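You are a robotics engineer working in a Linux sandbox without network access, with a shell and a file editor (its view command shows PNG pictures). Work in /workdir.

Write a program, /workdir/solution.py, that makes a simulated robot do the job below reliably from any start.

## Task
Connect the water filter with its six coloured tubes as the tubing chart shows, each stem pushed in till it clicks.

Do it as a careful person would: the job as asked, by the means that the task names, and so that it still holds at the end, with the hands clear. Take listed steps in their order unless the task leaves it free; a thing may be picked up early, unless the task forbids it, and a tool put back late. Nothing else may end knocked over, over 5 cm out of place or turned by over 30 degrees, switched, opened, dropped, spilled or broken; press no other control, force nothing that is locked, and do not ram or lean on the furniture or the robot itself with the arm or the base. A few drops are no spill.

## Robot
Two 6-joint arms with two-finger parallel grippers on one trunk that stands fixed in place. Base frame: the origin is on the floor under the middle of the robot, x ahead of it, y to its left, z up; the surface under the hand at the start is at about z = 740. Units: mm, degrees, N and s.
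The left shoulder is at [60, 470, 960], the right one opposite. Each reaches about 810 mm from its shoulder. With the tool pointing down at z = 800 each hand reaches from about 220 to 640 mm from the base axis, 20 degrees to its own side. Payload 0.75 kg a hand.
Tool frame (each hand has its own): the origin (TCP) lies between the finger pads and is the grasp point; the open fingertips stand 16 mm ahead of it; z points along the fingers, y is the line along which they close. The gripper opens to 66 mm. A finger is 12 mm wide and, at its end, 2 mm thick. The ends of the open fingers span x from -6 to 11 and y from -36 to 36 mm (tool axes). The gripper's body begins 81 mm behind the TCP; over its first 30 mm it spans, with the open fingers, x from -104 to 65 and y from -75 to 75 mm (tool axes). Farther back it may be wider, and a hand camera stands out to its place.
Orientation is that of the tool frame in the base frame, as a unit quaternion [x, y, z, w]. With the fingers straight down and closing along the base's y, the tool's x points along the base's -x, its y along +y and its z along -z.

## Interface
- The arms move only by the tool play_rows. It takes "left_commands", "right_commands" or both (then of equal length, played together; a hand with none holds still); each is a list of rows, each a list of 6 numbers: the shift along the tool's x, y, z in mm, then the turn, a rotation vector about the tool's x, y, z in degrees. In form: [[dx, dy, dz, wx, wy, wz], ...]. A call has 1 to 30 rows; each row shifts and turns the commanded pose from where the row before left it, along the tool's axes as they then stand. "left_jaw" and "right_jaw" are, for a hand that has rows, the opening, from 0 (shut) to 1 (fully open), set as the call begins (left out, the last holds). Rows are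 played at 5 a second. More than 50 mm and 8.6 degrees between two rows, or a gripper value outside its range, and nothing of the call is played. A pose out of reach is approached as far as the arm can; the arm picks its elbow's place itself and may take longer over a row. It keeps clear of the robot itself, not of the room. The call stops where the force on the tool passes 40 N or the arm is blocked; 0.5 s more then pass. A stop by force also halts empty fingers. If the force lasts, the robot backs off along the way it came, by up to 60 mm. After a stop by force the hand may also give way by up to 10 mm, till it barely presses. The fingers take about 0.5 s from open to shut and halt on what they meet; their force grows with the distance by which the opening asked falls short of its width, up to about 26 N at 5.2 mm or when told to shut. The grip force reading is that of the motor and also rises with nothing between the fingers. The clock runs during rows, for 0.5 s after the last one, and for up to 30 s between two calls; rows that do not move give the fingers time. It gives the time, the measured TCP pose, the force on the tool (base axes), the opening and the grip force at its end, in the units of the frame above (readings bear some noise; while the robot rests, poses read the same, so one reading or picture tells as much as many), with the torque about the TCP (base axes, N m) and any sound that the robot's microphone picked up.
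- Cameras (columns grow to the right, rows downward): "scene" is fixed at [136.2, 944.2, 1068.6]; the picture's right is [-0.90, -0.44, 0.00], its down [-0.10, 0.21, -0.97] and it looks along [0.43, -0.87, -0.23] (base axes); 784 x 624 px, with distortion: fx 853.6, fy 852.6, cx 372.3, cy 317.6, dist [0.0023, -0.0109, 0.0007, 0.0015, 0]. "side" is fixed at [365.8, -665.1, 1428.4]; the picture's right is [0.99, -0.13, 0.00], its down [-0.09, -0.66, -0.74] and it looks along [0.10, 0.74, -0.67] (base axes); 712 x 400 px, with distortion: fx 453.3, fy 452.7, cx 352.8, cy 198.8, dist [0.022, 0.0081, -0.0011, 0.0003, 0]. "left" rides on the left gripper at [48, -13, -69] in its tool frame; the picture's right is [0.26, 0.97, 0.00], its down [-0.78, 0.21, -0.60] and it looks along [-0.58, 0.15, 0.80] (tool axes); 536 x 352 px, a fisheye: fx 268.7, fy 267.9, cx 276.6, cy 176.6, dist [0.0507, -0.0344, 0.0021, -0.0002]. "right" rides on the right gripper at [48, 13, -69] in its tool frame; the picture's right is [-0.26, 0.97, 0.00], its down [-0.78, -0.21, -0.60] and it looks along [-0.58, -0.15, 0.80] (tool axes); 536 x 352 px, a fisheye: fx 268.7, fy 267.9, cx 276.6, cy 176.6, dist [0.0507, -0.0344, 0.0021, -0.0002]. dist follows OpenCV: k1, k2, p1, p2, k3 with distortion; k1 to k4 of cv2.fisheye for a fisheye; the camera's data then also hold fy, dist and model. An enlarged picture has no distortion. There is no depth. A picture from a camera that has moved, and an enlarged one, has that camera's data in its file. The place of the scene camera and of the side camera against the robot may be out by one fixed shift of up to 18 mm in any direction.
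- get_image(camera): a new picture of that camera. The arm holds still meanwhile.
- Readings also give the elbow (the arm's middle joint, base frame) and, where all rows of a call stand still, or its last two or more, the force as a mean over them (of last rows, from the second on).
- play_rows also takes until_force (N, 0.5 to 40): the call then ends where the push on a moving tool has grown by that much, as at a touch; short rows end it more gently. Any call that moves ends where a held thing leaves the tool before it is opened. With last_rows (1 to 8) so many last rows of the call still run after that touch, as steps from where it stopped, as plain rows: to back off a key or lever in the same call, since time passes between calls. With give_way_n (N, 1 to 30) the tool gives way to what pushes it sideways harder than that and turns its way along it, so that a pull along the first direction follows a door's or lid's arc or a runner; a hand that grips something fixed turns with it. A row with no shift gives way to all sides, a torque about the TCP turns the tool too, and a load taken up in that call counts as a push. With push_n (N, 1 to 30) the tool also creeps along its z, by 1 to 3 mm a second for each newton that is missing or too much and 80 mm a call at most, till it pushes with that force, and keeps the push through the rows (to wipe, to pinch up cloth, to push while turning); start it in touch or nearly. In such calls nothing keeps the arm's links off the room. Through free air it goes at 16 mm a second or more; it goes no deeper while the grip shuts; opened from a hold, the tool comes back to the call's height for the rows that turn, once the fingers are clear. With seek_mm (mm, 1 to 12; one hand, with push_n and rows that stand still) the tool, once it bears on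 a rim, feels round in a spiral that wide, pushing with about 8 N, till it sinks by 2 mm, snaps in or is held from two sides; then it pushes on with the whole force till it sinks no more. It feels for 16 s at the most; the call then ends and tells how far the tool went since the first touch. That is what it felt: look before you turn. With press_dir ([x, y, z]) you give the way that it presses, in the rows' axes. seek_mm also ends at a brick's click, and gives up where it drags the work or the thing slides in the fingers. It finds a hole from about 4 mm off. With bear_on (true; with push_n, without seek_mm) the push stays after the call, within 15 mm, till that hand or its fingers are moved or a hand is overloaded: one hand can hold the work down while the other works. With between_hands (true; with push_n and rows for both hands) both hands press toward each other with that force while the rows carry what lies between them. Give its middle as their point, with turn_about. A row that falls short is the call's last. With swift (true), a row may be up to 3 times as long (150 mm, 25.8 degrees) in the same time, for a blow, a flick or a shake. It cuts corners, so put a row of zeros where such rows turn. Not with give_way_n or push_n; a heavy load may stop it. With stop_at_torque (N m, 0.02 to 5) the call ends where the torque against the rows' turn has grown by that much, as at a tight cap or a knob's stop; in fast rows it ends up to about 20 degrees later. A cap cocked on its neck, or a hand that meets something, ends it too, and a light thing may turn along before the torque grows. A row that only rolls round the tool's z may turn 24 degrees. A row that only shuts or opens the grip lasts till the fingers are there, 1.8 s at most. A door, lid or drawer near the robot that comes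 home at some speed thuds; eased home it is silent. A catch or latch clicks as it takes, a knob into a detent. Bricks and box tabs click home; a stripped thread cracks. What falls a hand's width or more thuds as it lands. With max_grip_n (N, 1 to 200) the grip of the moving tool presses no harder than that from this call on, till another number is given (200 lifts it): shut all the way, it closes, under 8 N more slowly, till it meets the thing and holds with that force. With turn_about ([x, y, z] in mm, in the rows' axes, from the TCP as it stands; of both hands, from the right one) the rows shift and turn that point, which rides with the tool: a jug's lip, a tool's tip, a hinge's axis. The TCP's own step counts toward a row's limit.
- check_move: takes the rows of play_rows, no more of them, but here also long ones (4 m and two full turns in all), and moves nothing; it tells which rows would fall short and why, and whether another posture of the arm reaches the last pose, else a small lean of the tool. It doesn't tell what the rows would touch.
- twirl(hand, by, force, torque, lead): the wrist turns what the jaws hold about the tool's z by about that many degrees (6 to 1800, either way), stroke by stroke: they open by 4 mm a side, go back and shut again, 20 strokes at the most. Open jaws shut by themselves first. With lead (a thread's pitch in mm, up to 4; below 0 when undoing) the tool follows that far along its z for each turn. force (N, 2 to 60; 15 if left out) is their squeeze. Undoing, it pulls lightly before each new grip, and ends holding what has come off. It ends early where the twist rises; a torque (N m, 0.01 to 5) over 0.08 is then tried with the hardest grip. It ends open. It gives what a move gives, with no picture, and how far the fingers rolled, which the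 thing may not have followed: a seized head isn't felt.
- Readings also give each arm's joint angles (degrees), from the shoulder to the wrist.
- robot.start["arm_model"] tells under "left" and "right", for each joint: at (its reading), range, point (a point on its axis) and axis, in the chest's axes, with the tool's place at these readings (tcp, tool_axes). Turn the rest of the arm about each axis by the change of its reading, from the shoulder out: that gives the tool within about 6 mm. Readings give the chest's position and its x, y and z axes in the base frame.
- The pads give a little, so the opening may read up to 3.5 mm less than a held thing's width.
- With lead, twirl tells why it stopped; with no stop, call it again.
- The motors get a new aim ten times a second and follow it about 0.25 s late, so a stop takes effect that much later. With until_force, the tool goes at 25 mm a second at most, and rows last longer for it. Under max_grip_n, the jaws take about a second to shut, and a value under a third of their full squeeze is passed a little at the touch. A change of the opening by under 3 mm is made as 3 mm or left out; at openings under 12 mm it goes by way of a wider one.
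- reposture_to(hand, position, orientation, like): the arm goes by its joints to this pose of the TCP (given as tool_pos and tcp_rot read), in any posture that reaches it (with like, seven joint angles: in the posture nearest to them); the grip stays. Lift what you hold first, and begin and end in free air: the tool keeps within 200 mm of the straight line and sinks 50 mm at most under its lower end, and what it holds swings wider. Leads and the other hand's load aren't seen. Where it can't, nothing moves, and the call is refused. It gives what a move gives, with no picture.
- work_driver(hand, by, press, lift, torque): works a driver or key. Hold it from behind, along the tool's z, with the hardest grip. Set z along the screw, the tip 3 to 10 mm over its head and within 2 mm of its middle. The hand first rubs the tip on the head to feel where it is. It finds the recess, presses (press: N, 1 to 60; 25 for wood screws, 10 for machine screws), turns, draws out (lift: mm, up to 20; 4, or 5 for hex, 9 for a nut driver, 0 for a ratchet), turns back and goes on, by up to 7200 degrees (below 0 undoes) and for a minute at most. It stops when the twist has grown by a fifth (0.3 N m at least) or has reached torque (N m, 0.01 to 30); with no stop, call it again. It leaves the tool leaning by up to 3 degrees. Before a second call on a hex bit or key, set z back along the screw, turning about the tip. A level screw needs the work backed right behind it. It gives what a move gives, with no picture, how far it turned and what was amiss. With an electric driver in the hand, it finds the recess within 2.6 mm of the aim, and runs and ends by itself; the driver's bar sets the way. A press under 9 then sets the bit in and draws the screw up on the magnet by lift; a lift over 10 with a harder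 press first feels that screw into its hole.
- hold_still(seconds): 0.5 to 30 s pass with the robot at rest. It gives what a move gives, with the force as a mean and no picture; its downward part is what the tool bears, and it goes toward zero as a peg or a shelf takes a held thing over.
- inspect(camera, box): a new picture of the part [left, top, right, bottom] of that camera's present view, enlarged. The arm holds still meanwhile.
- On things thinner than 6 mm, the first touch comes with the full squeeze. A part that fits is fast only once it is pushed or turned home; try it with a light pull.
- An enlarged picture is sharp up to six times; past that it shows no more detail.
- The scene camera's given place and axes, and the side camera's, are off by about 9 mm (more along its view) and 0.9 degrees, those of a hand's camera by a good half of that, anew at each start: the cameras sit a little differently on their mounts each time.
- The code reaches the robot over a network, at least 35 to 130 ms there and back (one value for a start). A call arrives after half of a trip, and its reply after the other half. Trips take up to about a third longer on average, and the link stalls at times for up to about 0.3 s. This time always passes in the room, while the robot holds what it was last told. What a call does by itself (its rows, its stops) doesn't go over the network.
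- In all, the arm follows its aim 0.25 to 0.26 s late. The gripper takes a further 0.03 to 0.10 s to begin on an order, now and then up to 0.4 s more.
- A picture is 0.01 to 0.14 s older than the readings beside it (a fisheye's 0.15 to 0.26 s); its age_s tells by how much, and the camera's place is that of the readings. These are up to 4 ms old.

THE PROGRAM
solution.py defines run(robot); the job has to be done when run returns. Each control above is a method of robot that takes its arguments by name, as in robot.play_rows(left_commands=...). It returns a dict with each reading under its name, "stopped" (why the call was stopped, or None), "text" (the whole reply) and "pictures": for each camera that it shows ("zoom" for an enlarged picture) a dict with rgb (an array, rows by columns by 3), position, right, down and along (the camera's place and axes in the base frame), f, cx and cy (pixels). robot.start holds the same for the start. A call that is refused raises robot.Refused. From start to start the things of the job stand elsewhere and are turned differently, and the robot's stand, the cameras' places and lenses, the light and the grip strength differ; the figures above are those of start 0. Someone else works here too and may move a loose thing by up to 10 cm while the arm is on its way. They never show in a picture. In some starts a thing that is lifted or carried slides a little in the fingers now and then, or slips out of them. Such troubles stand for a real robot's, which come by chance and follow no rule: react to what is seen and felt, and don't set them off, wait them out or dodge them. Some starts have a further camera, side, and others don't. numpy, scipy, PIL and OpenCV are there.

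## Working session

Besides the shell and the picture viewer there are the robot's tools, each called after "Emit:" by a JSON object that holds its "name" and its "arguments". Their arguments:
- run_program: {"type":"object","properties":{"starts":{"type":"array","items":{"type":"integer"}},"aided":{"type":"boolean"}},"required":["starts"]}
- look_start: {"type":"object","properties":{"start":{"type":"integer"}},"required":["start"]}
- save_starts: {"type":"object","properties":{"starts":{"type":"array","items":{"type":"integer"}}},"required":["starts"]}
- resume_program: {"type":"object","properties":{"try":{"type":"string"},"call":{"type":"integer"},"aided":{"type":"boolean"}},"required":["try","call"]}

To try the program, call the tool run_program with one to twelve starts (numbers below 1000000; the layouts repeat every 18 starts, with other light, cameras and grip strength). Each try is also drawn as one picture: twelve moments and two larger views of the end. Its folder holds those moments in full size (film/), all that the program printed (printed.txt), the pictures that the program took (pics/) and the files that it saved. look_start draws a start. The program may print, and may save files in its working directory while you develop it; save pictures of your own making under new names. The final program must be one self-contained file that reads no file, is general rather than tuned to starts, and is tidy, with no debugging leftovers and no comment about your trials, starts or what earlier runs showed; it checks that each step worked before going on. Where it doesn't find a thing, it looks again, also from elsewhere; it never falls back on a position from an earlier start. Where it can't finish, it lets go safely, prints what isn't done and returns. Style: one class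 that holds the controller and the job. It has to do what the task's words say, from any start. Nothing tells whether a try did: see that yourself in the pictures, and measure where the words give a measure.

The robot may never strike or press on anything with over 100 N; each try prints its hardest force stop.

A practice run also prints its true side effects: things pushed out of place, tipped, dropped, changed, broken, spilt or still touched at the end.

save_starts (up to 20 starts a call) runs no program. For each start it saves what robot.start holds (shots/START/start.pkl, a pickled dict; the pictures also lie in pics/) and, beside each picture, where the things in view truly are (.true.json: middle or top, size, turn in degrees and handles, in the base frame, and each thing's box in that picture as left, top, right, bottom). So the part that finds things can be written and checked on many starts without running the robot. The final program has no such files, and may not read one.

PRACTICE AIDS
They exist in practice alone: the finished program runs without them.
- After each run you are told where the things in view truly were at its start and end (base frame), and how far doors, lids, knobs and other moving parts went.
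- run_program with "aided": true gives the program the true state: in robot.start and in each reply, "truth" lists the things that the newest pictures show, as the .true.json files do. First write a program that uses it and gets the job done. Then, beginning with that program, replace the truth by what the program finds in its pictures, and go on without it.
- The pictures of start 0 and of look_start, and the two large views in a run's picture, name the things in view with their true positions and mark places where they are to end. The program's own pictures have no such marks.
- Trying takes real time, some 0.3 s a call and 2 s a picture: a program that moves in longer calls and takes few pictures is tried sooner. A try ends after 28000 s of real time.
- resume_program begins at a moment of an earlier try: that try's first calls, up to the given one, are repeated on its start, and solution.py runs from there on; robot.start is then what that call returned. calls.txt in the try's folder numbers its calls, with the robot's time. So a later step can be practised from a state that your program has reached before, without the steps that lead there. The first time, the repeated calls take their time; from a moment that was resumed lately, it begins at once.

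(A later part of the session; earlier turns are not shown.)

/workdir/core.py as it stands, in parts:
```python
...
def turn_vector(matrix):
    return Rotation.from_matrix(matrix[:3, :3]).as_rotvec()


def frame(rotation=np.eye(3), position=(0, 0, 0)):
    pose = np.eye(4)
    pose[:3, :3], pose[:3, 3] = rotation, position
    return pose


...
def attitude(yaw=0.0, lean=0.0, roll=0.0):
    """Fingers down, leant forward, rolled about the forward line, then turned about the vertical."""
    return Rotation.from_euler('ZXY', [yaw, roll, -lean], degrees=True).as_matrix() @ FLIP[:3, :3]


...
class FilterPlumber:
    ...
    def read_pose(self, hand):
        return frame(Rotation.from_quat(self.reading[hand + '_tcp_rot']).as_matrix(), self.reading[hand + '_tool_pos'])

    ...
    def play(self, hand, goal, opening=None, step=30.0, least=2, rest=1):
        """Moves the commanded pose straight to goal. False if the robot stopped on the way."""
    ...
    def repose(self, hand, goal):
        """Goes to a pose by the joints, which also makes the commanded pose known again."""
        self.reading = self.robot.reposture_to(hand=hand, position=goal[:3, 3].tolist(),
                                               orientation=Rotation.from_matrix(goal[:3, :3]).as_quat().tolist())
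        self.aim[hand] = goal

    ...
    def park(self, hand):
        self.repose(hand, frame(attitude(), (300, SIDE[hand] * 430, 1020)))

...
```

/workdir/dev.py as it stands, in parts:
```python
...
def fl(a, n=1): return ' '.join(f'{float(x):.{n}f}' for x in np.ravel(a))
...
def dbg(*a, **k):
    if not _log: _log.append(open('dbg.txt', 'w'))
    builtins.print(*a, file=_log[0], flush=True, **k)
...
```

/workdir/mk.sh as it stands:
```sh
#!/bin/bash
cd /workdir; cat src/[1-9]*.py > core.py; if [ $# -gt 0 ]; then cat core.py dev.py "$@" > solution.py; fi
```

```bash
cd /workdir && cat src/3cam.py src/4plug.py
```

```text
    # ---------------------------------------------------------------- cameras

    def look(self, hand, point, size):
        """An enlarged picture, size pixels of the camera's view wide, around a point given in the tool's axes."""
        lens, ray = self.lens[hand], unit(carry(np.linalg.inv(self.mount[hand]), point))
        middle = np.array([lens['cx'], lens['cy']]) + lens['f'] * np.arccos(ray[2]) * unit(ray[:2])
        corner = np.clip(middle - size / 2, 0, np.array(lens['rgb'].shape[1::-1]) - size).astype(int).tolist()
        view = dict(self.robot.inspect(camera=hand, box=corner + [edge + size for edge in corner])['pictures']['zoom'])
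        view.update(hand=hand, read=self.read_pose(hand), opening=self.reading[hand + '_gripper_width'],
                    jacobian=self.forward(hand, np.radians(self.reading[hand + '_joint angles'])[JOINTS])[1])
        view['log'] = np.log(view['rgb'].astype(np.float32) + 8)
        view['light'] = view['log'].mean(2)
        return view

    def true_pose(self, hand, read, jacobian, calibration=None):
        """Where in the board frame the tool is when it reads so."""
        board_shift, board_turn, joints, tool_shift, tool_turn = np.split(
            self.calibration[hand] if calibration is None else calibration, [3, 6, 10, 13])
        twist = jacobian[..., 1:5] @ joints
        bent = Rotation.from_rotvec(twist[..., 3:]).as_matrix() @ read[..., :3, :3]
        pose = read.copy()
        pose[..., :3, :3] = turn(board_turn) @ bent @ turn(tool_turn)
        pose[..., :3, 3] = (read[..., :3, 3] + twist[..., :3] + bent @ tool_shift
                            - BOARD_GUESS - board_shift) @ turn(board_turn).T
        return pose

    def camera(self, view):
        return self.true_pose(view['hand'], view['read'], view['jacobian']) @ self.mount[view['hand']]

    def pixels(self, view, points):
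        return project(view, carry(np.linalg.inv(self.camera(view)), points))

    @staticmethod
    def finger_outline(side, opening, length):
        """Corners of a finger's outline as the hand's camera sees it, back to this length from its tip."""
        corners = np.array([[5 + 0.2 * length, 2 + 0.45 * length, 16 - length], [5, 2, 16], [5, 0, 16],
                            [-5, 0, 16], [-5 - 0.35 * length, 0.1 * length, 16 - length]])
        return (corners + [0, opening / 2, 0]) * [1, side, 1]

    def beside_fingers(self, view):
        """1 where the picture shows the room and 0 where it shows the hand's own fingers."""
        mask = np.ones(view['light'].shape, np.float32)
        for side in (1, -1):
            root = np.array([[-40, 10, -60], [-20, 60, -60], [20, 60, -20]]) + [0, view['opening'] / 2, 0]
            outline = np.vstack([self.finger_outline(side, view['opening'], 40), root * [1, side, 1]])
            corners = project(view, carry(np.linalg.inv(self.mount[view['hand']]), outline))
            cv2.fillPoly(mask, [np.clip(corners, -9000, 9000).astype(np.int32)], 0)
        return cv2.erode(mask, np.ones((9, 9)))

    def find_fingers(self, hand, views):
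        """Corrects the camera's place on the hand from where it sees the fingertips."""
        mount = self.mount[hand]

        def score(shifts, scale):
            total = 0.0
            for view in views:
                light = blur(view['light'], scale / 2)
                for side in (1, -1):
                    corners = self.finger_outline(side, view['opening'], 15)
                    edges = np.array([np.linspace(a, b, 8)[1:-1] for a, b in zip(corners, corners[1:])])
                    seen = project(view, (edges - mount[:3, 3] - shifts[:, None, None]) @ mount[:3, :3])
                    along = unit(seen[:, :, -1:] - seen[:, :, :1])
                    outward = side * scale * np.stack([-along[..., 1], along[..., 0]], -1)
                    contrast = sample(light, seen + outward) - sample(light, seen - outward)
                    total = total + np.tanh(contrast).mean(2) @ [0.3, 0.05, 0.35, 0.3]
            return total / (2 * len(views))

        shift, quality = evolve(score, np.zeros(3), np.full(3, 5.0), (12, 5, 1.5))
        if quality > 0.3:
            mount[:3, 3] += shift
        return quality

    # ---------------------------------------------------------------- ports

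    def find_rings(self, view, centre, reach, pitch, scale=1.0):
        """Ring-like spots on the plane of the ports near centre, as (support from 0 to 1, point), best first."""
        margin = int(np.ceil(10 * scale / pitch))
        across, up = (np.arange(-n, n + 1) * pitch for n in (np.array(reach) / pitch).astype(int) + margin)
        grid = centre + np.stack(np.broadcast_arrays(0.0, across[None], up[:, None]), -1)
        patch = blur(sample(view['light'], self.pixels(view, grid), np.nan), 0.8)
        slope_up, slope_across = np.nan_to_num(np.gradient(patch, pitch))
        strength = np.hypot(slope_up, slope_across) + 0.05
        offsets = np.arange(-margin, margin + 1) * pitch
        radius = np.hypot(offsets[None], offsets[:, None]) + 1e-6
        weight = sum(sign * np.exp(-0.5 * ((radius - edge * scale) / (0.6 * pitch)) ** 2) for edge, sign in RING_EDGES)
        weight = weight / abs(weight).sum() / radius
        support = (cv2.filter2D(slope_across / strength, -1, weight * offsets[None])
                   + cv2.filter2D(slope_up / strength, -1, weight * offsets[:, None]))
        peaks = (support == cv2.dilate(support, np.ones((margin, margin)))) & (support > 0.15)
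        rings = []
        for row, column in np.argwhere(peaks[margin:-margin, margin:-margin]) + margin:
            lines = support[row, column - 1:column + 2], support[row - 1:row + 2, column]
            finer = [0.5 * (a - c) / (a - 2 * b + c - 1e-9) for a, b, c in lines]
            rings.append((support[row, column], grid[row, column] + np.r_[0, finer] * pitch))
        return sorted(rings, key=lambda ring: -ring[0])

    def note_port(self, view, port, point):
        camera = self.camera(view)
        ray = unit((point - camera[:3, 3]) @ camera[:3, :3])
        self.sightings[view['hand']].append((view['read'], view['jacobian'], PORTS[port], ray))

    def calibrate(self, hand):
        """Fits the hand's calibration to all its sightings of ports; gives each sighting's miss in mm."""
        reads, jacobians, ports, rays = map(np.array, zip(*self.sightings[hand]))

        def misses(scaled):
            cameras = self.true_pose(hand, reads, jacobians, scaled * CALIBRATION_SPREAD) @ self.mount[hand]
            local = np.einsum('nij,ni->nj', cameras[:, :3, :3], ports - cameras[:, :3, 3])
            return np.cross(local, rays), np.linalg.norm(local, axis=1, keepdims=True)

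        def residuals(scaled):
            miss, distance = misses(scaled)
            miss = miss / (0.15 + 0.001 * distance)
            return np.r_[(miss / (1 + (miss ** 2).sum(1, keepdims=True) / 9) ** 0.25).ravel(), scaled]

        scaled = least_squares(residuals, self.calibration[hand] / CALIBRATION_SPREAD).x
        self.calibration[hand] = scaled * CALIBRATION_SPREAD
        return np.linalg.norm(misses(scaled)[0], axis=1)

    @staticmethod
    def match_ports(points):
        """The largest set of these points that is spaced like the row of ports, as {port: point}."""
        best, along = {}, PORTS[:, 1]
        for first in points:
            for second in points[abs(first[1] - points[:, 1] - 80) < 52]:
                for port in range(len(PORTS) - 1):
                    stretch = (first[1] - second[1]) / (along[port] - along[port + 1])
                    if not 0.6 < stretch < 1.6 or abs(first[2] - second[2]) > 0.2 * (first[1] - second[1]):
                        continue
                    match = {port: first, port + 1: second}
                    for other in sorted(set(range(len(PORTS))) - set(match), key=lambda k: abs(k - port - 0.5)):
                        near = sorted(match, key=lambda k: abs(k - other))[:3]
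                        line = np.polyfit(along[near], [match[k] for k in near], 1)
                        distance = np.linalg.norm(points - line[0] * along[other] - line[1], axis=1)
                        if distance.min() < 2 + 0.07 * abs(along[other] - along[near[0]]):
                            match[other] = points[distance.argmin()]
                    best = max(best, match, key=len)
        return best

    def find_board(self, views):
        """Gives the hand its first calibration from pictures of the row of ports, all taken from one place."""
        view = views[0]
        centre = np.array([0.0, self.camera(view)[1, 3], PORT_HEIGHT])
        rings = sorted((ring for part in views for scale in (0.75, 0.87, 1.0, 1.15, 1.32)
                        for ring in self.find_rings(part, centre, (520, 100), 0.7, scale)[:12]), key=lambda r: -r[0])
        points = []
        for support, point in rings:
            if support > 0.4 and all(np.linalg.norm(point - other) > 8 for other in points):
                points.append(point)
        match = self.match_ports(np.array(points[:25]).reshape(-1, 3))
        if len(match) >= 7:
            for port, point in match.items():
                self.note_port(view, port, point)
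            if np.median(self.calibrate(view['hand'])) < 1.0:
                return True
        self.sightings[view['hand']].clear()
        self.calibration[view['hand']][:] = 0
        return False

    def sight_ports(self, view, reach, ports=range(len(PORTS))):
        """Refines the hand's calibration with the open ports that this picture shows."""
        camera, count = self.camera(view), 0
        for port in ports:
            ray = PORTS[port] - camera[:3, 3]
            distance = np.linalg.norm(ray)
            if ray[0] > 0.35 * distance and distance < 1.4 * view['f']:
                rings = self.find_rings(view, PORTS[port], (reach, reach), np.clip(distance / view['f'], 0.25, 0.5))
                if rings and rings[0][0] > 0.5:
                    self.note_port(view, port, rings[0][1])
                    count += 1
        if count:
            self.calibrate(view['hand'])
        return count

    # ---------------------------------------------------------------- plugs

    def learn_wood(self, view):
        """Takes the table's colour as the measure for this camera's brightness and colour cast."""
        x, y = np.meshgrid(np.arange(-250, -30, 3), np.arange(-700, 100, 3))
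        pixels = self.pixels(view, np.stack([x, y, 0 * x], -1))
        seen = sample(self.beside_fingers(view), pixels) > 0.99
        self.wood[view['hand']] = np.median(sample(view['log'], pixels)[seen], axis=0)

    def colours(self, view):
        """For each pixel, how much it looks like each tube, and like the bare table."""
        if 'colours' not in view:
            red, green, blue = np.moveaxis(blur(view['log'], 0.8) - self.wood[view['hand']], -1, 0)
            light, warm, cool = (red + green + blue) / 3, red - green + 0.22, blue - green - 0.42
            plain = ramp(warm, -0.3, -0.15) * ramp(warm, 0.45, 0.25) * ramp(cool, 0.4, 0.25)
            view['colours'] = dict(
                red=ramp(warm, 0.45, 0.7) * ramp(cool, -0.8, -0.6),
                green=ramp(warm, -0.03, -0.25) * ramp(cool, -0.05, -0.25),
                blue=ramp(cool, 0.15, 0.35),
                yellow=ramp(cool, -0.72, -0.98) * ramp(warm, -0.1, 0.05) * ramp(warm, 0.7, 0.55),
                black=ramp(light, -0.6, -1.0) * plain * ramp(cool, -0.5, -0.3) * ramp(cool, 0.26, 0.14),
                white=ramp(cool, -0.34, -0.2) * ramp(light, -0.7, -0.45) * plain,
                table=ramp(cool, -0.2, -0.3) * ramp(cool, -0.95, -0.75) * ramp(warm, 0.0, 0.1)
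                * ramp(warm, 0.65, 0.5) * ramp(light, -1.3, -0.9))
        return view['colours']

    def spot_plugs(self, view, colour):
        """Rough poses of the things on the table that are shaped and coloured like a plug."""
        x, y = np.meshgrid(np.arange(-330.0, 15), self.camera(view)[1, 3] + np.arange(-350, 350))
        pixels = self.pixels(view, np.stack([x, y, 0 * x + BODY_RADIUS], -1))
        seen = sample(self.beside_fingers(view), pixels)
        body = sample(self.colours(view)[colour], pixels) * seen * (x < -5)
        pale = sample(self.colours(view)['white'], pixels) * seen
        if colour == 'white':
            body = pale = pale * (x < -14)
        across, along = np.mgrid[-38:39, -38:39]
        best, best_yaw = np.zeros(x.shape, np.float32), np.zeros(x.shape)
        for yaw in np.radians(np.arange(-180, 180, 10)):
            ahead, aside = along * np.cos(yaw) + across * np.sin(yaw), across * np.cos(yaw) - along * np.sin(yaw)

            def zone(first, last, inner, outer):
                inside = (ahead >= first) & (ahead <= last) & (abs(aside) >= inner) & (abs(aside) <= outer)
                return inside / inside.sum()

            shape = 0.2 * zone(-36, -17, 0, 3) - 0.6 * zone(-10, 10, 9.5, 12)
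            shape = shape - 0.3 * zone(-26, -18, 5, 8) - 0.3 * zone(19, 28, 5, 8) - 0.3 * zone(33, 37, 0, 3)
            match = cv2.filter2D(body, -1, shape) + 0.3 * cv2.filter2D(pale, -1, zone(19, 27, 0, 2.5))
            match += np.minimum(*(cv2.filter2D(body, -1, 2 * zone(-10, 10, 3, 6.5) * (side * aside > 0))
                                  for side in (1, -1)))
            if colour != 'white':
                match -= 0.3 * cv2.filter2D(body, -1, zone(19, 27, 0, 2.5))
            best_yaw[match > best] = yaw
            best = np.maximum(best, match)
        peaks = np.argwhere((best == cv2.dilate(best, np.ones((15, 15)))) & (best > 0.5))
        peaks = sorted(map(tuple, peaks), key=lambda peak: -best[peak])[:4]
        return [np.array([x[peak], y[peak], BODY_RADIUS, best_yaw[peak], 0.0]) for peak in peaks]

    @staticmethod
    def plug_outline(plugs, eye, grown):
        """Points on the outlines of plugs seen from eye, grown by some mm: body sides and ends, stem sides and tip."""
        middle, axis = plugs[:, None, :3], heading(plugs[:, 3], plugs[:, 4])[:, None]
        sight = unit(middle + BODY_END * axis - eye)
        aside = unit(np.cross(axis, sight))
        slant = (axis * sight).sum(-1, keepdims=True)
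        steep = np.sqrt(np.maximum(1 - slant ** 2, 0.05))
        upward = np.sign(slant) * np.cross(axis, aside)

        def sides(first, last, radius):
            steps = first + (last - first) * np.linspace(0, 1, 8)[:, None]
            return np.concatenate([middle + steps * axis + side * (radius + grown) * aside for side in (1, -1)], 1)

        def end(at, radius, degrees):
            angles = np.radians(degrees)[:, None]
            rim = np.sin(angles) * (radius + grown) * aside + np.sign(at) * np.cos(angles) * radius * upward
            return middle + (at + np.sign(at) * grown * np.cos(angles) / steep) * axis + rim

        hidden = np.clip(BODY_END + 7 * np.maximum(slant, 0) / steep + 1, 0, STEM_END - 2)
        return (sides(-BODY_END + 2, BODY_END - 2, BODY_RADIUS),
                end(-BODY_END + 1, BODY_RADIUS - 0.2, [-75, -65, -55, -45, 45, 55, 65, 75]),
                end(BODY_END - 0.6, BODY_RADIUS - 0.2, np.linspace(-70, 70, 12)),
                sides(hidden, STEM_END - 1, STEM_RADIUS),
                end(STEM_END - 0.4, STEM_RADIUS - 0.05, np.linspace(-70, 70, 10)))

    def fit_plug(self, views, cameras, colour, start, spread, held=False):
        """The plug's pose that best explains the pictures, and how well it does so, from 0 to 1."""
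        def score(plugs, scale):
            total = 0.0
            for view, camera in zip(views, cameras):
                eye, colours = camera[:3, 3], self.colours(view)
                zoom = view['f'] / np.linalg.norm(start[:3] - eye)
                scale = max(scale, 1.3 / zoom)
                if ('layers', colour, scale) not in view:
                    seen = 1.0 if held else self.beside_fingers(view)
                    layers = np.dstack([colours[colour] * seen, colours['white'] * seen]), view['log']
                    view['layers', colour, scale] = [blur(layer, 0.5 * scale * zoom) for layer in layers]
                kinds, log = view['layers', colour, scale]
                parts = [self.plug_outline(plugs, eye, grown) for grown in (-scale, scale)]
                inner, outer = (project(view, (np.concatenate(part, 1) - eye) @ camera[:3, :3]) for part in parts)
                within, without = sample(kinds, inner), sample(kinds, outer)
                step = sample(log, inner) - sample(log, outer)
                step = abs(step.mean(-1)) + 2 * abs(step[..., 2] - step[..., 0])
                edge = step / (step + 0.25)
                body = within[..., 0] * (edge + 1 - without[..., 0]) / 2
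                stem = within[..., 1] * edge * (1 if colour == 'white' else 1 - without[..., 0])
                bounds = np.cumsum([0] + [part.shape[1] for part in parts[0]])
                for k, weight in enumerate((0.25, 0.15, 0.2, 0.2, 0.2)):
                    total = total + weight * (body if k < 3 else stem)[:, bounds[k]:bounds[k + 1]].mean(1)
            return total / len(views) - 0.004 * (((plugs - start) / spread) ** 2).sum(1)

        return evolve(score, start, spread, (1.6, 0.7, 0.2), size=100)
```

```bash
cd /workdir && cat src/5job.py src/9run.py dev.py e0.py e2.py off.py
```

```text
    # ---------------------------------------------------------------- getting to know the scene

    def easy_pose(self, hand, point, ahead, yaw, lean, rolls=range(0, 50, 5), elbow=55):
        """The pose with point this far ahead of the tool, rolled no more than it takes to keep the elbow bent."""
        for roll in rolls:
            rotation = attitude(yaw, lean, -SIDE[hand] * roll)
            pose = frame(rotation, point - rotation @ ahead)
            angles = self.angles_for(hand, pose)
            if angles is not None and np.degrees(angles[2]) >= elbow:
                return pose
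        return None

    def get_bearings(self, hand):
        """Calibrates a hand's camera against its fingers and against the row of ports."""
        side = SIDE[hand]
        self.use(hand)
        for x, y in ((300, 330), (280, 200), (330, 450)):
            views = []
            for opening in (30, FULL_OPENING):
                self.play(hand, frame(attitude(), (x - opening, side * y, 940)), opening, least=4)
                views.append(self.look(hand, (0, 0, 12), 160 + 2 * opening))
            if self.find_fingers(hand, views) > 0.3:
                break
        else:
            return False
        for x, y, z in ((330, 100, 920), (360, 180, 900), (300, 30, 950), (330, 260, 920)):
            self.play(hand, frame(attitude(0, 42), (x, side * y, z)))
            if self.find_board([self.look(hand, (-20, aside, 200), 230) for aside in (-190, 0, 190)]):
                break
        else:
            return False
        own = [port for port in range(len(PORTS)) if side * (PORTS[port, 1] + BOARD_GUESS[1] + self.calibration[hand][1]) > -60]
        near, far = own[::side][0], own[::side][-1]
        for port, ahead, yaw, lean in ((far, 150, 20, 30), (far, 80, 0, 20), (own[len(own) // 2], 110, -25, 10),
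                                       (own[len(own) // 2], 160, 15, 40), (near, 150, -30, 20), (near, 80, 0, 15)):
            point = np.array([-0.45 * ahead, 0, ahead])
            pose = self.easy_pose(hand, PORTS[port], point, -side * yaw, lean)
            if pose is not None and self.go(hand, pose):
                self.sight_ports(self.look(hand, point, 260), 14)
        return True

    def scan(self, y, colours):
        """The plugs of these colours that lie around y, as (fit, colour, pose)."""
        hand = 'left' if y + BOARD_GUESS[1] + self.calibration['left'][1] > 0 else 'right'
        self.use(hand)
        point = np.array([-15, 0, 260])
        self.go(hand, self.easy_pose(hand, np.array([-110, y, 0]), point, 0, 20), opening=FULL_OPENING)
        view = self.look(hand, point, 250)
        if hand not in self.wood:
            self.learn_wood(view)
        found = []
        for colour in colours:
            for rough in self.spot_plugs(view, colour):
                plug, fit = self.fit_plug([view], [self.camera(view)], colour, rough, np.array([3, 3, 1, 0.2, 0.05]))
                if fit > 0.5:
                    found.append((fit, colour, plug))
        return found

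    # ---------------------------------------------------------------- taking a plug

    def plan(self, plug, port):
        """The hand and lean that suit both the grasp and the push best, as (cost, hand, lean, grasp, push)."""
        plans = []
        for hand in HANDS:
            for lean in (10, 15, 20, 25, 30):
                grasp = self.easy_pose(hand, plug[:3], GRIP_POINT, np.degrees(plug[3]), lean, range(0, 30, 5), 45)
                push = self.easy_pose(hand, PORTS[port] - [BODY_END, 0, 0], GRIP_POINT, 0, lean, elbow=55)
                if grasp is not None and push is not None:
                    rolls = np.degrees(np.arcsin([abs(grasp[2, 1]), abs(push[2, 1])]))
                    wrist = np.degrees(min(self.angles_for(hand, pose)[4] for pose in (grasp, push)))
                    cost = abs(lean - 15) + 1.5 * rolls[0] + 0.5 * rolls[1] + 2 * max(0, 30 - wrist)
                    plans.append((cost, hand, lean, rolls[0], rolls[1]))
        return min(plans, default=None)

    def grasp_pose(self, hand, plug, lean, roll, above=0.0):
        rotation = attitude(np.degrees(plug[3]), lean, -SIDE[hand] * roll)
        return frame(rotation, plug[:3] + [0, 0, above] - rotation @ GRIP_POINT)

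    def take(self, hand, colour, plug, lean, roll):
        """Grasps a plug and lifts it; gives its pose in the grip, or None."""
        self.use(hand)
        self.go(hand, self.grasp_pose(hand, plug, lean, roll, 130), opening=44)
        views = []
        for above, size, spread in ((65, 170, [5, 5, 2, 0.15, 0.05]), (25, 170, [2, 2, 2, 0.05, 0.05])):
            self.go(hand, self.grasp_pose(hand, plug, lean, roll, above))
            views.append(self.look(hand, carry(np.linalg.inv(self.where(hand)), plug[:3]), size))
            plug, fit = self.fit_plug(views, [self.camera(view) for view in views], colour, plug, np.array(spread))
            if fit < 0.4:
                return None
        grasp = self.grasp_pose(hand, plug, lean, roll)
        self.go(hand, self.grasp_pose(hand, plug, lean, roll, 14), opening=26)
        self.settle(hand, grasp[:3, 3] + [0, 0, 12], [1.5, 1.2, 3])
        self.settle(hand, grasp[:3, 3], [1.5, 2, 0.8])
        self.set_jaw(hand, 0)
        grip = np.linalg.inv(self.where(hand) @ FLIP)
        axis = grip[:3, :3] @ heading(*plug[3:])
        held = np.r_[carry(grip, plug[:3]) * [1, 0, 1], 0, np.arcsin(axis[2])]
        self.go(hand, frame(position=(-25, 0, 70)) @ grasp, step=15)
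        return self.see_held(hand, colour, held, [2, 0.4, 1.5, 0.02, 0.08])[0]

    def see_held(self, hand, colour, held, spread):
        """The held plug's pose in the grip (None if it isn't there), and the picture that shows it."""
        view = self.look(hand, carry(FLIP, held[:3] + 10 * heading(*held[3:])), 130)
        held, fit = self.fit_plug([view], [FLIP @ self.mount[hand]], colour, held, np.array(spread), held=True)
        return (held if fit > 0.3 and 11 < self.reading[hand + '_gripper_width'] < 16.5 else None), view

    # ---------------------------------------------------------------- plugging in

    @staticmethod
    def tip(held):
        """The stem's tip in the tool's axes."""
        return carry(FLIP, held[:3] + STEM_END * heading(*held[3:]))

    def push_pose(self, hand, held, place, roll):
        """The tool's pose with the stem along the ports' axis and its tip at place."""
        rotation = Rotation.from_euler('XYZ', [np.radians(-SIDE[hand] * roll), held[4], -held[3]]).as_matrix()
        rotation = rotation @ FLIP[:3, :3]
        return frame(rotation, place - rotation @ self.tip(held))

    def see_hole(self, view, port, reach):
        rings = self.find_rings(view, PORTS[port], (reach, reach), 0.2)
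        return rings[0][1] if rings and rings[0][0] > 0.22 else None

    def insert(self, hand, colour, held, port, roll):
        hole = PORTS[port]
        self.go(hand, self.push_pose(hand, held, hole + [-35, 0, 50], roll), step=15)
        self.go(hand, self.push_pose(hand, held, hole + [-22, 0, 0], roll), step=10)
        held, view = self.see_held(hand, colour, held, [1, 0.3, 1, 0.02, 0.05])
        if held is None:
            return False
        self.sight_ports(view, 8, [port])
        self.go(hand, self.push_pose(hand, held, hole + [-12, 0, 3], roll), step=4)
        self.clicked = False
        for attempt in range(6):
            for gap in (7, 4, 2.5, 1.2):
                held, view = self.see_held(hand, colour, held, [0.4, 0.2, 0.4, 0.01, 0.02])
                if held is None:
                    return False
                seen = self.see_hole(view, port, 4)
                hole = hole if seen is None else seen
                sight = hole - self.camera(view)[:3, 3]
                sight = sight / sight[0]
                self.settle(hand, hole - min(gap, 3) * sight - [max(gap - 3, 0), 0, 0], [0.8, 0.3, 0.3], self.tip(held))
            for depth in (0.3, 1.5, 3, 4.5):
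                self.nudge(hand, hole + min(depth, 0.8) * sight * [0, 1, 1] + [depth, 0, 0] - carry(self.where(hand), self.tip(held)), self.tip(held))
                if carry(self.where(hand), self.tip(held))[0] < depth - 2:
                    break
            else:
                return self.push_home(hand, held)
            self.see_held(hand, colour, held, [0.4, 0.2, 0.4, 0.01, 0.02])
            self.lags[hand] = LAGS.copy()
            self.nudge(hand, np.array([-6, 0, 1]), self.tip(held))
        return False

    def push_home(self, hand, held):
        for _ in range(16):
            finished = self.play(hand, frame(position=(3, 0, 0)) @ self.aim[hand])
            if self.clicked or not finished:
                break
        self.lags[hand] = LAGS.copy()
        return self.clicked

    def let_go(self, hand):
        self.play(hand, self.read_pose(hand))
        self.set_jaw(hand, 26)
        pose = self.where(hand)
        self.go(hand, pose @ frame(position=(0, 0, -30)), step=10)
        self.go(hand, frame(position=(-30, 0, 70)) @ self.where(hand))

    def work(self):
        for hand in HANDS:
            self.park(hand)
        for hand in HANDS:
            if not self.get_bearings(hand):
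                print('Nothing is connected: the ports were not found.')
                return
        for colour, ports in CHART.items():
            for attempt in range(len(ports) + 1):
                free = [port for port in ports if port not in self.seated]
                if not free:
                    break
                found = []
                centre = PORTS[list(ports), 1].mean() + (150 if colour in ('blue', 'white') and len(free) == 2 else 0)
                for y in centre + np.array([0, 150, -150, 300]):
                    found += self.scan(y, [colour])
                    found = [a for a in found if not any(b[0] > a[0] and np.linalg.norm(a[2][:2] - b[2][:2]) < 10 for b in found)]
                    if len(found) >= len(free):
                        break
                if not found:
                    break
                found = sorted(sorted(found, key=lambda a: -a[0])[:len(free)], key=lambda a: -a[2][1])
                plans = [(self.plan(plug, port), plug, port) for (_, _, plug), port in zip(found, free)]
                plans = [plan for plan in plans if plan[0] is not None]
                if not plans:
                    break
                (_, hand, lean, grasp_roll, push_roll), plug, port = min(plans, key=lambda plan: plan[0])
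                held = self.take(hand, colour, plug, lean, grasp_roll)
                if held is not None and self.insert(hand, colour, held, port, push_roll):
                    self.seated.add(port)
                self.let_go(hand)
        self.park(self.active)


def run(robot):
    FilterPlumber(robot).work()

# ======== development harness ========
import pickle, builtins, time, traceback, sys
def fl(a, n=1): return ' '.join(f'{float(x):.{n}f}' for x in np.ravel(a))
np.set_printoptions(precision=2, suppress=True, linewidth=220)
_log = []
def dbg(*a, **k):
    if not _log: _log.append(open('dbg.txt', 'w'))
    builtins.print(*a, file=_log[0], flush=True, **k)
class Proxy:
    def __init__(s, robot):
        s.robot = robot; s.start = robot.start; s.Refused = robot.Refused; s.n = 0; s.calls = []; s.truth = robot.start.get('truth')
    def __getattr__(s, name):
        f = getattr(s.robot, name)
        def g(**k):
            r = f(**k); s.n += 1
            if r.get('truth'): s.truth = r['truth']
            s.calls.append((name, k, {a: b for a, b in r.items() if a != 'pictures'}))
            return r
        return g
class Dev(FilterPlumber):
    def __init__(s, robot):
        s.views = []; s.moves = []
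        super().__init__(robot)
    def look(s, hand, *a):
        v = super().look(hand, *a); v['n'] = s.robot.n; v['tag'] = sys._getframe(1).f_code.co_name; v['truth'] = s.robot.truth; v['i'] = len(s.views)
        v['cal'] = s.calibration[hand].copy(); v['mount'] = s.mount[hand].copy(); v['wood'] = s.wood.get(hand)
        s.views.append({k: x for k, x in v.items() if k in ('f','cx','cy','hand','read','opening','jacobian','n','tag','truth','i','cal','mount','wood')})
        return v
    def fit_plug(s, views, cameras, colour, start, spread, held=False):
        p, f = super().fit_plug(views, cameras, colour, start, spread, held)
        s.views[views[-1]['i']].setdefault('fits', []).append(dict(camera=cameras[-1], colour=colour, start=start, spread=spread, held=held, plug=p, fit=f))
        if views[-1]['tag'] != 'scan' or f > .45: dbg(f"  v{views[-1]['i']} {'held' if held else views[-1]['tag']} {colour} {fl(p[:3])} {fl(np.degrees(p[3:]))} fit {f:.2f}" + (f' tip {fl(s.tip(p))} w {views[-1]["opening"]}' if held else ''))
        return p, f
    def see_hole(s, view, port, reach):
        r = super().see_hole(view, port, reach); s.views[view['i']]['hole'] = r
        dbg('    hole', None if r is None else fl(r - PORTS[port])); s.hole = PORTS[port] if r is None else r
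        return r
    def find_fingers(s, h, v):
        m = s.mount[h][:3, 3].copy(); q = super().find_fingers(h, v); dbg('fingers', h, f'{q:.2f}', fl(s.mount[h][:3, 3] - m)); return q
    def get_bearings(s, h):
        r = super().get_bearings(h)
        if r:
            m = s.calibrate(h); c = s.calibration[h]; dbg('cal', h, len(m), f'{np.median(m):.2f} {m.max():.2f}', fl(c[:3] + BOARD_GUESS), '|', fl(np.degrees(c[3:10])), '|', fl(c[10:13]), fl(np.degrees(c[13:])))
        return r
    def plan(s, plug, port):
        r = super().plan(plug, port); dbg(' plan', port, r and (fl(r[0]), r[1], fl(r[2:]))); return r
    def take(s, h, colour, plug, *a):
        dbg('TAKE', h, colour, fl(plug[:3]), fl(a), 'call', s.robot.n); return super().take(h, colour, plug, *a)
    def insert(s, h, colour, held, port, roll):
        dbg('INSERT', h, colour, port, 'call', s.robot.n); s.hole = PORTS[port]; r = super().insert(h, colour, held, port, roll); dbg('RESULT', colour, port, r, 'call', s.robot.n); return r
    def nudge(s, h, shift, point=(0, 0, 0)):
        a = carry(s.where(h), point); r = super().nudge(h, shift, point); b = carry(s.where(h), point)
        dbg('      nudge', fl(shift), 'got', fl(b - a), ('at ' + fl(b - s.hole)) if np.any(point) else '', 'lag', fl(s.lag(h)[0], 2), 'F', fl(s.reading[h + '_force'], 0)); return r
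    def play(s, h, goal, *a, **k):
        q0 = s.inverse(h, s.read_pose(h)); c0 = s.inverse(h, s.aim[h]); r = super().play(h, goal, *a, **k); who = sys._getframe(1).f_code.co_name
        s.moves.append((h, who, q0, c0, s.inverse(h, s.read_pose(h)), s.inverse(h, goal), r, s.robot.n, s.reading[h + '_force'], s.reading[h + '_gripper_width']))
        if not r: dbg('   STOP', s.robot.n, s.reading['stopped'])
        if who == 'push_home': dbg('      push', fl(s.where(h)[:3, 3] - s.hole), 'lag', fl(s.lag(h)[0]), 'F', fl(s.reading[h + '_force'], 0), 'CLICK' * s.clicked)
        return r
    def lag(s, h):
        a = s.inverse(h, s.read_pose(h)); b = s.inverse(h, s.aim[h])
        return np.degrees(a - b), np.degrees(a)
    def save(s):
        st = dict(s.robot.start); st['pictures'] = {k: {a: b for a, b in p.items() if a != 'rgb'} for k, p in st['pictures'].items()}
        pickle.dump(dict(start=st, views=s.views, calls=s.robot.calls, moves=s.moves), open('D.pkl', 'wb'))
def run(robot):
    d = Exp(Proxy(robot))
    try: d.work()
    except Exception: dbg(traceback.format_exc()); builtins.print('EXC', traceback.format_exc()[-300:])
    d.save(); builtins.print('seated', len(d.seated), 'missing', sorted(set(range(11)) - set(d.seated)))
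Exp = Dev
class Exp(Dev):
    def work(s):
        h = 'right'; s.park('left'); s.park(h)
        s.play(h, frame(attitude(0, 15), (420, -215, 850))); s.play(h, frame(attitude(0, 15), (440, -215, 830)))
        def q(): return np.degrees(s.inverse(h, s.read_pose(h)))
        def series(name, d, n, **k):
            out = []; c = s.inverse(h, s.aim[h]); q0 = q()
            for i in range(n):
                c = c + np.radians(d) * ((-1) ** i if 'alt' in name else 1); s.play(h, s.forward(h, c)[0], **k); out.append(q() - q0)
            out = np.array(out); dbg(name, 'lag', fl(s.lag(h)[0], 2))
            for jn in range(6):
                if abs(out[:, jn]).max() > .07: dbg('   j', jn, fl(out[:, jn], 2))
        Z = np.zeros(6); I = np.eye(6)
        series('zero', Z, 6)
        series('j0', .1 * I[0], 10, least=3); series('j0-', -.1 * I[0], 10, least=3)
        series('j1 alt', -I[1], 8, least=3)
        series('j1', .1 * I[1], 10, least=3); series('j2', -.1 * I[2], 10, least=3); series('j2+', .1 * I[2], 12, least=3)
        series('j4', .1 * I[4], 12, least=3); series('j4-', -.1 * I[4], 12, least=3)
        series('j3', .1 * I[3], 12, least=3)
        series('j0 1row', .1 * I[0], 10, least=1); series('j0 8row', .1 * I[0], 10, least=8)
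        series('j1 1row', .1 * I[1], 10, least=1, rest=0); series('j1 8row', .1 * I[1], 10, least=8)
        series('j1-', -.3 * I[1], 14, least=3)
import pickle, glob, os, time, numpy as np, cv2, types
from core import *
from mont import mont
np.set_printoptions(precision=2, suppress=True, linewidth=220)
class Views:
    def __init__(s, run):
        s.D = pickle.load(open(run + '/D.pkl', 'rb')); s.files = [f for f in sorted(glob.glob(run + '/pics/*.png'), key=lambda f: int(os.path.basename(f).split('_')[0])) if not os.path.basename(f).startswith('000')]
        s.meta = s.D['views']
    def __len__(s): return len(s.meta)
    def __getitem__(s, i):
        v = dict(s.meta[i]); v['rgb'] = cv2.imread(s.files[i])[..., ::-1].copy(); v['log'] = np.log(v['rgb'].astype(np.float32) + 8); v['light'] = v['log'].mean(2); v['i'] = i
        return v
    def where(s, **k): return [i for i, m in enumerate(s.meta) if all(m.get(a) == b for a, b in k.items())]
def load(run, cls=FilterPlumber):
    V = Views(run); return cls(types.SimpleNamespace(start=V.D['start'])), V
def dots(im, uv, c=(0, 255, 0), r=1):
    for p in np.reshape(uv, (-1, 2)):
        if np.isfinite(p).all() and abs(p).max() < 5000: cv2.circle(im, (int(round(p[0] * 8)), int(round(p[1] * 8))), int(r * 8), c, -1, cv2.LINE_AA, 3)
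    return im
def bgr(v): return v['rgb'][..., ::-1].copy()
def fl(a, n=2): return ' '.join(f'{float(x):.{n}f}' for x in np.ravel(a))
```

```bash
cd /workdir; ls runs; ls runs/014_start0; head -c 2500 runs/014_start0/calls.txt; cat runs/014_start0/dbg.txt
```

```text
002_start0
003_start0
004_start0
005_start0
006_start0
007_start0
008_start0
009_start0
010_start0
011_start1
011_start2
012_start100
012_start101
012_start102
013_start0
014_start0
D.pkl
calls.txt
dbg.txt
film
film.png
pics
printed.txt
solution.py
1 1.4 s reposture_to
2 3.6 s reposture_to
3 6.4 s play_rows
4 7.7 s play_rows
5 8.9 s play_rows
6 10.1 s play_rows
7 11.3 s play_rows
8 12.6 s play_rows
9 13.8 s play_rows
10 15.0 s play_rows
11 16.5 s play_rows
12 17.9 s play_rows
13 19.4 s play_rows
14 20.8 s play_rows
15 22.2 s play_rows
16 23.6 s play_rows
17 25.1 s play_rows
18 26.5 s play_rows
19 27.9 s play_rows
20 29.4 s play_rows
21 30.8 s play_rows
22 32.2 s play_rows
23 33.6 s play_rows
24 35.1 s play_rows
25 36.5 s play_rows
26 37.9 s play_rows
27 39.4 s play_rows
28 40.8 s play_rows
29 42.2 s play_rows
30 43.6 s play_rows
31 45.1 s play_rows
32 46.6 s play_rows
33 48.0 s play_rows
34 49.4 s play_rows
35 50.9 s play_rows
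36 52.3 s play_rows
37 53.7 s play_rows
38 55.2 s play_rows
39 56.6 s play_rows
40 58.0 s play_rows
41 59.5 s play_rows
42 60.9 s play_rows
43 62.3 s play_rows
44 63.8 s play_rows
45 65.2 s play_rows
46 66.6 s play_rows
47 68.1 s play_rows
48 69.5 s play_rows
49 71.0 s play_rows
50 72.4 s play_rows
51 73.8 s play_rows
52 75.2 s play_rows
53 76.7 s play_rows
54 78.1 s play_rows
55 79.5 s play_rows
56 81.0 s play_rows
57 82.4 s play_rows
58 83.8 s play_rows
59 85.3 s play_rows
60 86.7 s play_rows
61 88.1 s play_rows
62 89.6 s play_rows
63 91.0 s play_rows
64 92.4 s play_rows
65 93.9 s play_rows
66 95.3 s play_rows
67 96.7 s play_rows
68 98.2 s play_rows
69 99.6 s play_rows
70 101.0 s play_rows
71 102.5 s play_rows
72 104.1 s play_rows
73 105.5 s play_rows
74 107.1 s play_rows
75 108.5 s play_rows
76 109.9 s play_rows
77 111.4 s play_rows
78 112.8 s play_rows
79 114.2 s play_rows
80 115.7 s play_rows
81 117.1 s play_rows
82 118.5 s play_rows
83 120.0 s play_rows
84 121.4 s play_rows
85 122.8 s play_rows
86 124.2 s play_rows
87 125.7 s play_rows
88 127.1 s play_rows
89 128.5 s play_rows
90 130.0 s play_rows
91 131.4 s play_rows
92 132.8 s play_rows
93 134.3 s play_rows
94 135.7 s play_rows
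95 137.1 s play_rows
96 138.6 s play_rows
97 140.0 s play_rows
98 141.4 s play_rows
99 142.9 s play_rows
100 144.3 s play_rows
101 145.7 s play_rows
102 147.2 s play_rows
103 148.6 s play_rows
104 150.0 s play_rows
105 151.4 s play_rows
106 152.9 s play_rows
107 153.9 s play_rows
108 155.0 s play_rows
109 156.0 s play_rows
110 157.0 s play_rows
111 158.1 s play_rows
112 159.1 s play_rows
113 160.1 s play_rows
114 161.2 s play_rows
115 162.2 s play_rows
116 163.2 s play_rows
117 165.6 s play_rows
118 168.1 s play_rows
119 170.5 s play_rows
120 172.9 s play_rows
121 175.4 s play_rows
122 177.9 s plzero lag 0.20 0.27 0.46 -0.16 0.21 0.70
   j 1 0.05 0.13 0.16 0.20 0.17 0.19
   j 2 -0.12 -0.25 -0.32 -0.40 -0.37 -0.41
   j 3 0.02 0.05 0.05 0.06 -0.09 -0.08
   j 4 0.06 0.11 0.16 0.19 0.13 0.15
   j 5 -0.04 -0.11 0.00 -0.03 0.17 0.14
j0 lag -0.35 0.53 0.14 0.09 -0.08 -0.04
   j 0 0.00 -0.03 -0.05 -0.02 0.16 0.25 0.26 0.31 0.44 0.45
   j 1 0.02 0.07 0.07 0.11 0.13 0.26 0.23 0.24 0.24 0.26
   j 2 -0.04 -0.05 -0.05 -0.12 -0.16 -0.31 -0.26 -0.23 -0.30 -0.32
   j 3 0.00 -0.11 0.05 0.06 0.04 0.04 0.42 0.27 0.26 0.25
   j 4 0.02 -0.11 -0.06 -0.04 0.00 0.03 -0.27 -0.38 -0.28 -0.29
   j 5 -0.00 -0.06 -0.42 -0.52 -0.44 -0.48 -1.05 -0.89 -0.76 -0.74
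j0- lag 0.20 0.71 0.18 -0.15 0.02 0.26
   j 0 0.01 0.02 0.02 -0.02 -0.07 -0.07 -0.25 -0.29 -0.30 -0.45
   j 1 0.06 0.07 0.08 0.10 0.08 0.13 0.16 0.22 0.21 0.17
   j 2 -0.11 -0.12 -0.12 -0.12 -0.07 -0.02 -0.05 -0.12 -0.06 0.04
   j 3 0.02 0.02 0.02 0.02 0.03 -0.12 -0.07 -0.22 -0.23 -0.24
   j 4 0.21 0.22 0.20 0.18 0.14 0.12 0.10 0.21 0.16 0.09
   j 5 -0.03 -0.02 -0.02 -0.06 -0.10 0.01 -0.20 0.20 0.21 0.30
j1 alt lag -0.06 0.67 0.41 -0.01 -0.32 -0.16
   j 0 -0.13 -0.23 -0.17 -0.23 -0.17 -0.26 -0.25 -0.25
   j 1 0.01 -0.06 -0.03 -0.04 -0.05 -0.05 -0.07 -0.03
   j 2 0.00 -0.04 -0.02 0.04 0.02 -0.03 0.03 0.23
   j 3 0.32 0.23 0.32 0.07 0.32 0.34 0.46 0.14
   j 4 0.27 0.12 0.16 -0.06 0.14 0.01 0.05 -0.34
   j 5 -0.50 -0.52 -0.53 -0.39 -0.53 -0.62 -0.70 -0.42
j1 lag 0.01 0.27 0.04 0.09 0.54 -0.00
   j 0 0.08 0.10 0.10 0.10 0.10 0.08 0.06 0.08 0.11 0.06
   j 1 -0.05 -0.04 -0.02 0.02 0.03 0.06 0.11 0.14 0.61 0.60
   j 2 0.08 0.02 -0.02 -0.05 -0.04 -0.10 -0.09 -0.08 -0.34 -0.37
   j 3 -0.25 -0.24 -0.24 -0.24 -0.24 -0.10 -0.11 -0.13 -0.03 0.10
   j 4 0.32 0.36 0.38 0.38 0.36 0.46 0.40 0.36 0.91 0.86
   j 5 0.23 0.23 0.23 0.23 0.24 0.10 0.10 0.14 0.30 0.16
j2 lag 0.06 0.48 0.13 0.05 0.19 0.18
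   j 0 0.00 0.06 0.08 0.12 0.06 0.07 0.06 0.05 0.10 0.06
   j 1 0.04 0.03 0.04 0.06 0.11 0.15 0.18 0.20 0.18 0.21
   j 2 -0.07 -0.05 -0.17 -0.23 -0.45 -0.54 -0.82 -0.86 -0.82 -0.90
   j 3 0.01 -0.11 0.13 0.02 0.07 0.08 0.14 -0.11 -0.27 -0.05
   j 4 0.03 0.10 0.23 0.19 0.18 0.24 0.31 0.34 0.25 -0.35
   j 5 -0.01 0.01 0.08 0.08 -0.04 -0.04 -0.12 0.16 0.33 0.18
j2+ lag 0.14 0.61 -0.23 -0.11 0.21 0.10
   j 0 -0.00 -0.00 -0.03 0.01 -0.01 0.04 0.04 0.09 0.03 0.07 0.08 0.08
   j 1 0.01 0.01 0.04 0.07 0.05 0.07 0.06 0.12 0.12 0.09 0.14 0.13
   j 2 0.05 0.05 0.07 0.09 0.39 0.40 0.46 0.47 0.53 0.68 0.64 0.84
   j 3 -0.02 -0.01 -0.01 -0.15 -0.09 -0.19 -0.21 -0.23 0.03 -0.14 -0.12 -0.16
   j 4 -0.06 0.10 0.04 0.09 -0.10 -0.07 -0.12 -0.03 -0.09 -0.10 0.04 0.02
   j 5 0.02 -0.00 -0.02 0.12 0.10 -0.13 -0.11 -0.04 -0.28 0.01 -0.12 -0.08
j4 lag 0.06 0.66 0.20 0.50 -0.12 -0.57
   j 0 -0.04 0.04 0.02 0.02 -0.03 0.01 -0.03 0.02 -0.03 0.02 -0.00 -0.09
   j 1 0.02 -0.01 0.02 0.03 0.00 0.02 0.06 0.09 0.11 0.12 0.09 0.05
   j 2 -0.00 0.12 0.10 0.11 0.26 0.28 0.24 0.22 0.21 0.24 0.32 0.43
   j 3 0.13 -0.16 -0.01 -0.01 0.10 -0.04 0.10 -0.02 0.13 -0.01 0.11 0.61
   j 4 0.06 -0.01 0.21 0.35 0.30 0.36 0.43 0.67 0.74 0.79 0.81 0.87
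   j 5 -0.13 0.16 0.02 0.00 -0.10 0.03 -0.11 -0.01 -0.16 -0.02 -0.12 -0.67
j4- lag 0.08 0.76 -0.13 0.16 0.92 -0.20
   j 1 0.03 0.03 0.02 0.08 0.06 0.05 0.05 0.06 0.04 0.05 0.09 0.10
   j 2 -0.03 -0.03 -0.01 -0.13 -0.17 -0.17 -0.17 -0.19 -0.17 -0.20 -0.30 -0.33
   j 3 -0.10 -0.10 -0.10 -0.09 -0.20 0.03 0.03 0.04 -0.10 0.03 -0.34 -0.34
   j 4 0.07 0.07 0.06 0.29 0.28 -0.05 -0.05 -0.04 -0.12 -0.18 -0.18 -0.16
   j 5 -0.07 -0.07 -0.08 0.01 0.11 -0.08 -0.08 -0.09 0.06 -0.08 0.35 0.37
j3 lag 0.36 0.89 -0.37 0.15 0.88 0.16
   j 0 0.07 0.08 0.10 0.07 0.08 0.10 0.07 0.08 0.10 0.09 0.10 0.28
   j 1 -0.01 0.04 0.06 0.01 0.02 0.03 0.09 0.10 0.10 0.10 0.10 0.13
   j 2 0.04 -0.12 -0.18 -0.08 -0.10 -0.11 -0.16 -0.18 -0.18 -0.19 -0.21 -0.24
   j 3 -0.16 0.24 0.24 0.45 0.45 0.45 0.92 0.92 0.91 1.23 1.23 1.20
   j 4 -0.10 0.10 0.14 -0.08 -0.07 -0.06 -0.06 -0.05 -0.05 -0.10 -0.07 -0.04
   j 5 0.20 0.02 0.02 -0.01 -0.00 0.01 -0.11 -0.10 -0.08 0.15 0.16 0.36
j0 1row lag 0.11 0.94 -0.40 0.30 0.93 0.23
   j 0 0.01 0.23 0.30 0.38 0.46 0.54 0.71 0.75 0.75 0.75
   j 3 -0.00 -0.05 -0.07 -0.20 -0.21 -0.21 -0.24 0.16 0.15 0.14
   j 4 0.01 0.07 0.07 -0.06 -0.04 0.00 0.01 0.09 0.07 0.06
   j 5 0.01 0.37 0.45 0.42 0.50 0.45 0.53 0.05 0.07 0.07
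j0 8row lag 0.69 1.04 -0.12 -0.25 0.74 1.20
   j 0 0.20 0.40 0.50 0.72 0.92 1.03 1.22 1.36 1.50 1.58
   j 1 -0.02 0.02 -0.00 -0.02 0.05 0.09 0.09 0.11 0.11 0.11
   j 2 0.07 0.03 0.10 0.18 0.15 0.11 0.16 0.14 0.23 0.28
   j 3 -0.14 -0.17 -0.21 -0.25 -0.30 -0.42 -0.45 -0.47 -0.52 -0.54
   j 4 -0.11 -0.10 -0.13 -0.16 -0.17 -0.07 -0.11 -0.09 -0.15 -0.19
   j 5 -0.04 0.07 0.21 0.35 0.58 0.66 0.64 0.68 0.87 0.97
j1 1row lag 0.88 0.29 0.03 -0.55 0.71 1.29
   j 0 0.05 0.12 0.14 0.14 0.13 0.16 0.21 0.17 0.13 0.19
   j 1 -0.01 0.02 -0.01 -0.01 -0.00 0.03 0.08 0.12 0.14 0.24
   j 2 0.03 -0.03 0.08 0.08 0.10 0.10 0.04 0.11 0.07 0.14
   j 3 -0.01 -0.14 -0.31 -0.29 -0.29 -0.30 -0.46 -0.28 -0.14 -0.31
   j 4 -0.00 0.13 -0.20 -0.04 -0.06 -0.08 -0.14 -0.05 0.03 -0.04
   j 5 0.06 0.33 0.38 0.35 0.35 0.39 0.67 0.05 -0.10 0.10
j1 8row lag 0.87 0.93 -0.54 -0.56 1.05 1.68
   j 0 -0.04 -0.03 -0.05 -0.05 -0.03 -0.08 -0.09 -0.06 -0.01 -0.02
   j 1 0.14 0.23 0.52 0.61 0.77 0.97 1.01 1.32 1.41 1.64
   j 2 0.07 -0.00 -0.05 -0.10 -0.18 -0.23 -0.25 -0.47 -0.45 -0.57
   j 3 0.08 0.11 0.24 0.23 0.22 0.32 0.30 0.15 -0.13 -0.00
   j 4 -0.14 0.00 0.34 0.29 0.38 0.29 0.12 0.31 0.23 0.35
   j 5 -0.07 -0.20 -0.21 -0.20 -0.17 -0.28 -0.26 0.22 0.49 0.39
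j1- lag 0.77 3.62 -1.60 -0.25 1.52 1.01
   j 0 -0.00 -0.03 -0.04 -0.06 -0.03 -0.02 -0.15 -0.06 -0.11 -0.09 -0.09 -0.09 -0.07 -0.10
   j 1 0.00 0.06 0.07 0.03 0.03 0.06 0.03 -0.06 -0.16 -0.40 -0.63 -0.87 -0.97 -1.51
   j 2 -0.34 -0.45 -0.51 -0.49 -0.54 -0.83 -0.86 -0.82 -0.90 -0.84 -0.85 -0.89 -1.10 -1.06
   j 3 -0.03 0.39 0.50 -0.09 -0.08 -0.14 0.35 0.11 0.47 0.11 0.17 0.42 0.26 0.31
   j 4 0.42 0.50 0.46 0.42 0.48 0.65 0.50 0.58 0.34 0.29 0.52 0.48 0.80 0.47
   j 5 0.07 -0.72 -0.70 -0.42 -0.40 -0.38 -0.85 -0.60 -0.79 -0.52 -0.60 -0.56 -0.49 -0.67
```

View /workdir/start0/pics/000_scene.png

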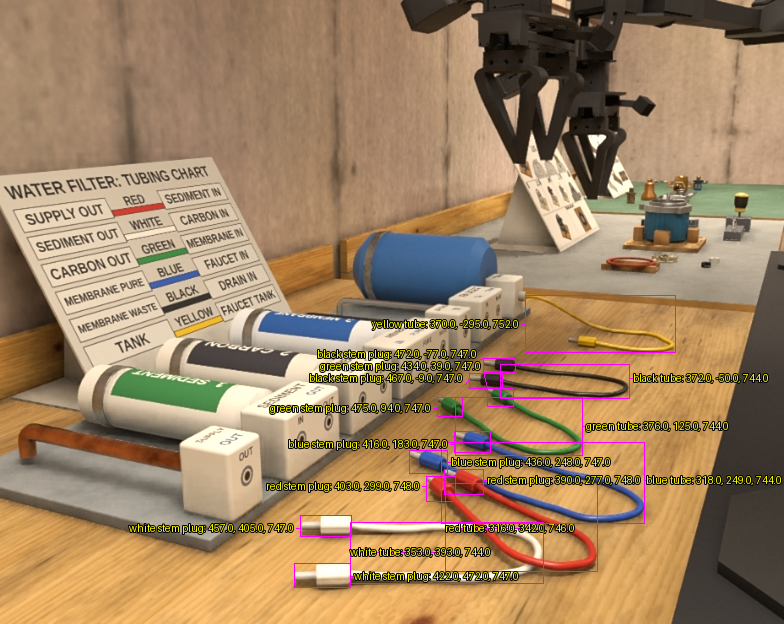

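```bash
cd /workdir && cat > e3.py <<'EOF'
class Exp(Dev):
    def work(s):
        h = 'right'; s.park('left'); s.park(h)
        base = frame(attitude(0, 15), (400, -215, 870))
        def test(row, calls):
            s.repose(h, base); s.play(h, base, rest=3); p0 = s.read_pose(h)
            for i in range(calls):
                s.reading = s.robot.play_rows(right_commands=[list(row)] * 30)
            d = np.linalg.inv(p0) @ s.read_pose(h)
            dbg('row', row, 'expected', fl(np.array(row) * 30 * calls), 'got', fl(d[:3, 3]), fl(np.degrees(turn_vector(d))))
        test((0, .04, 0, 0, 0, 0), 12)
        test((0, .06, 0, 0, 0, 0), 12)
        test((0, .14, 0, 0, 0, 0), 12)
        test((0, .004, 0, 0, 0, 0.004), 40)
        test((0, 0, 0, 0, 0, .04), 12)
        test((0, 0, 0, 0, 0, .06), 12)
        test((0, 0, 0, 0, 0, .14), 6)
        dbg(s.reading['text'])
EOF
./mk.sh e3.py
```

```text
(no output)
```

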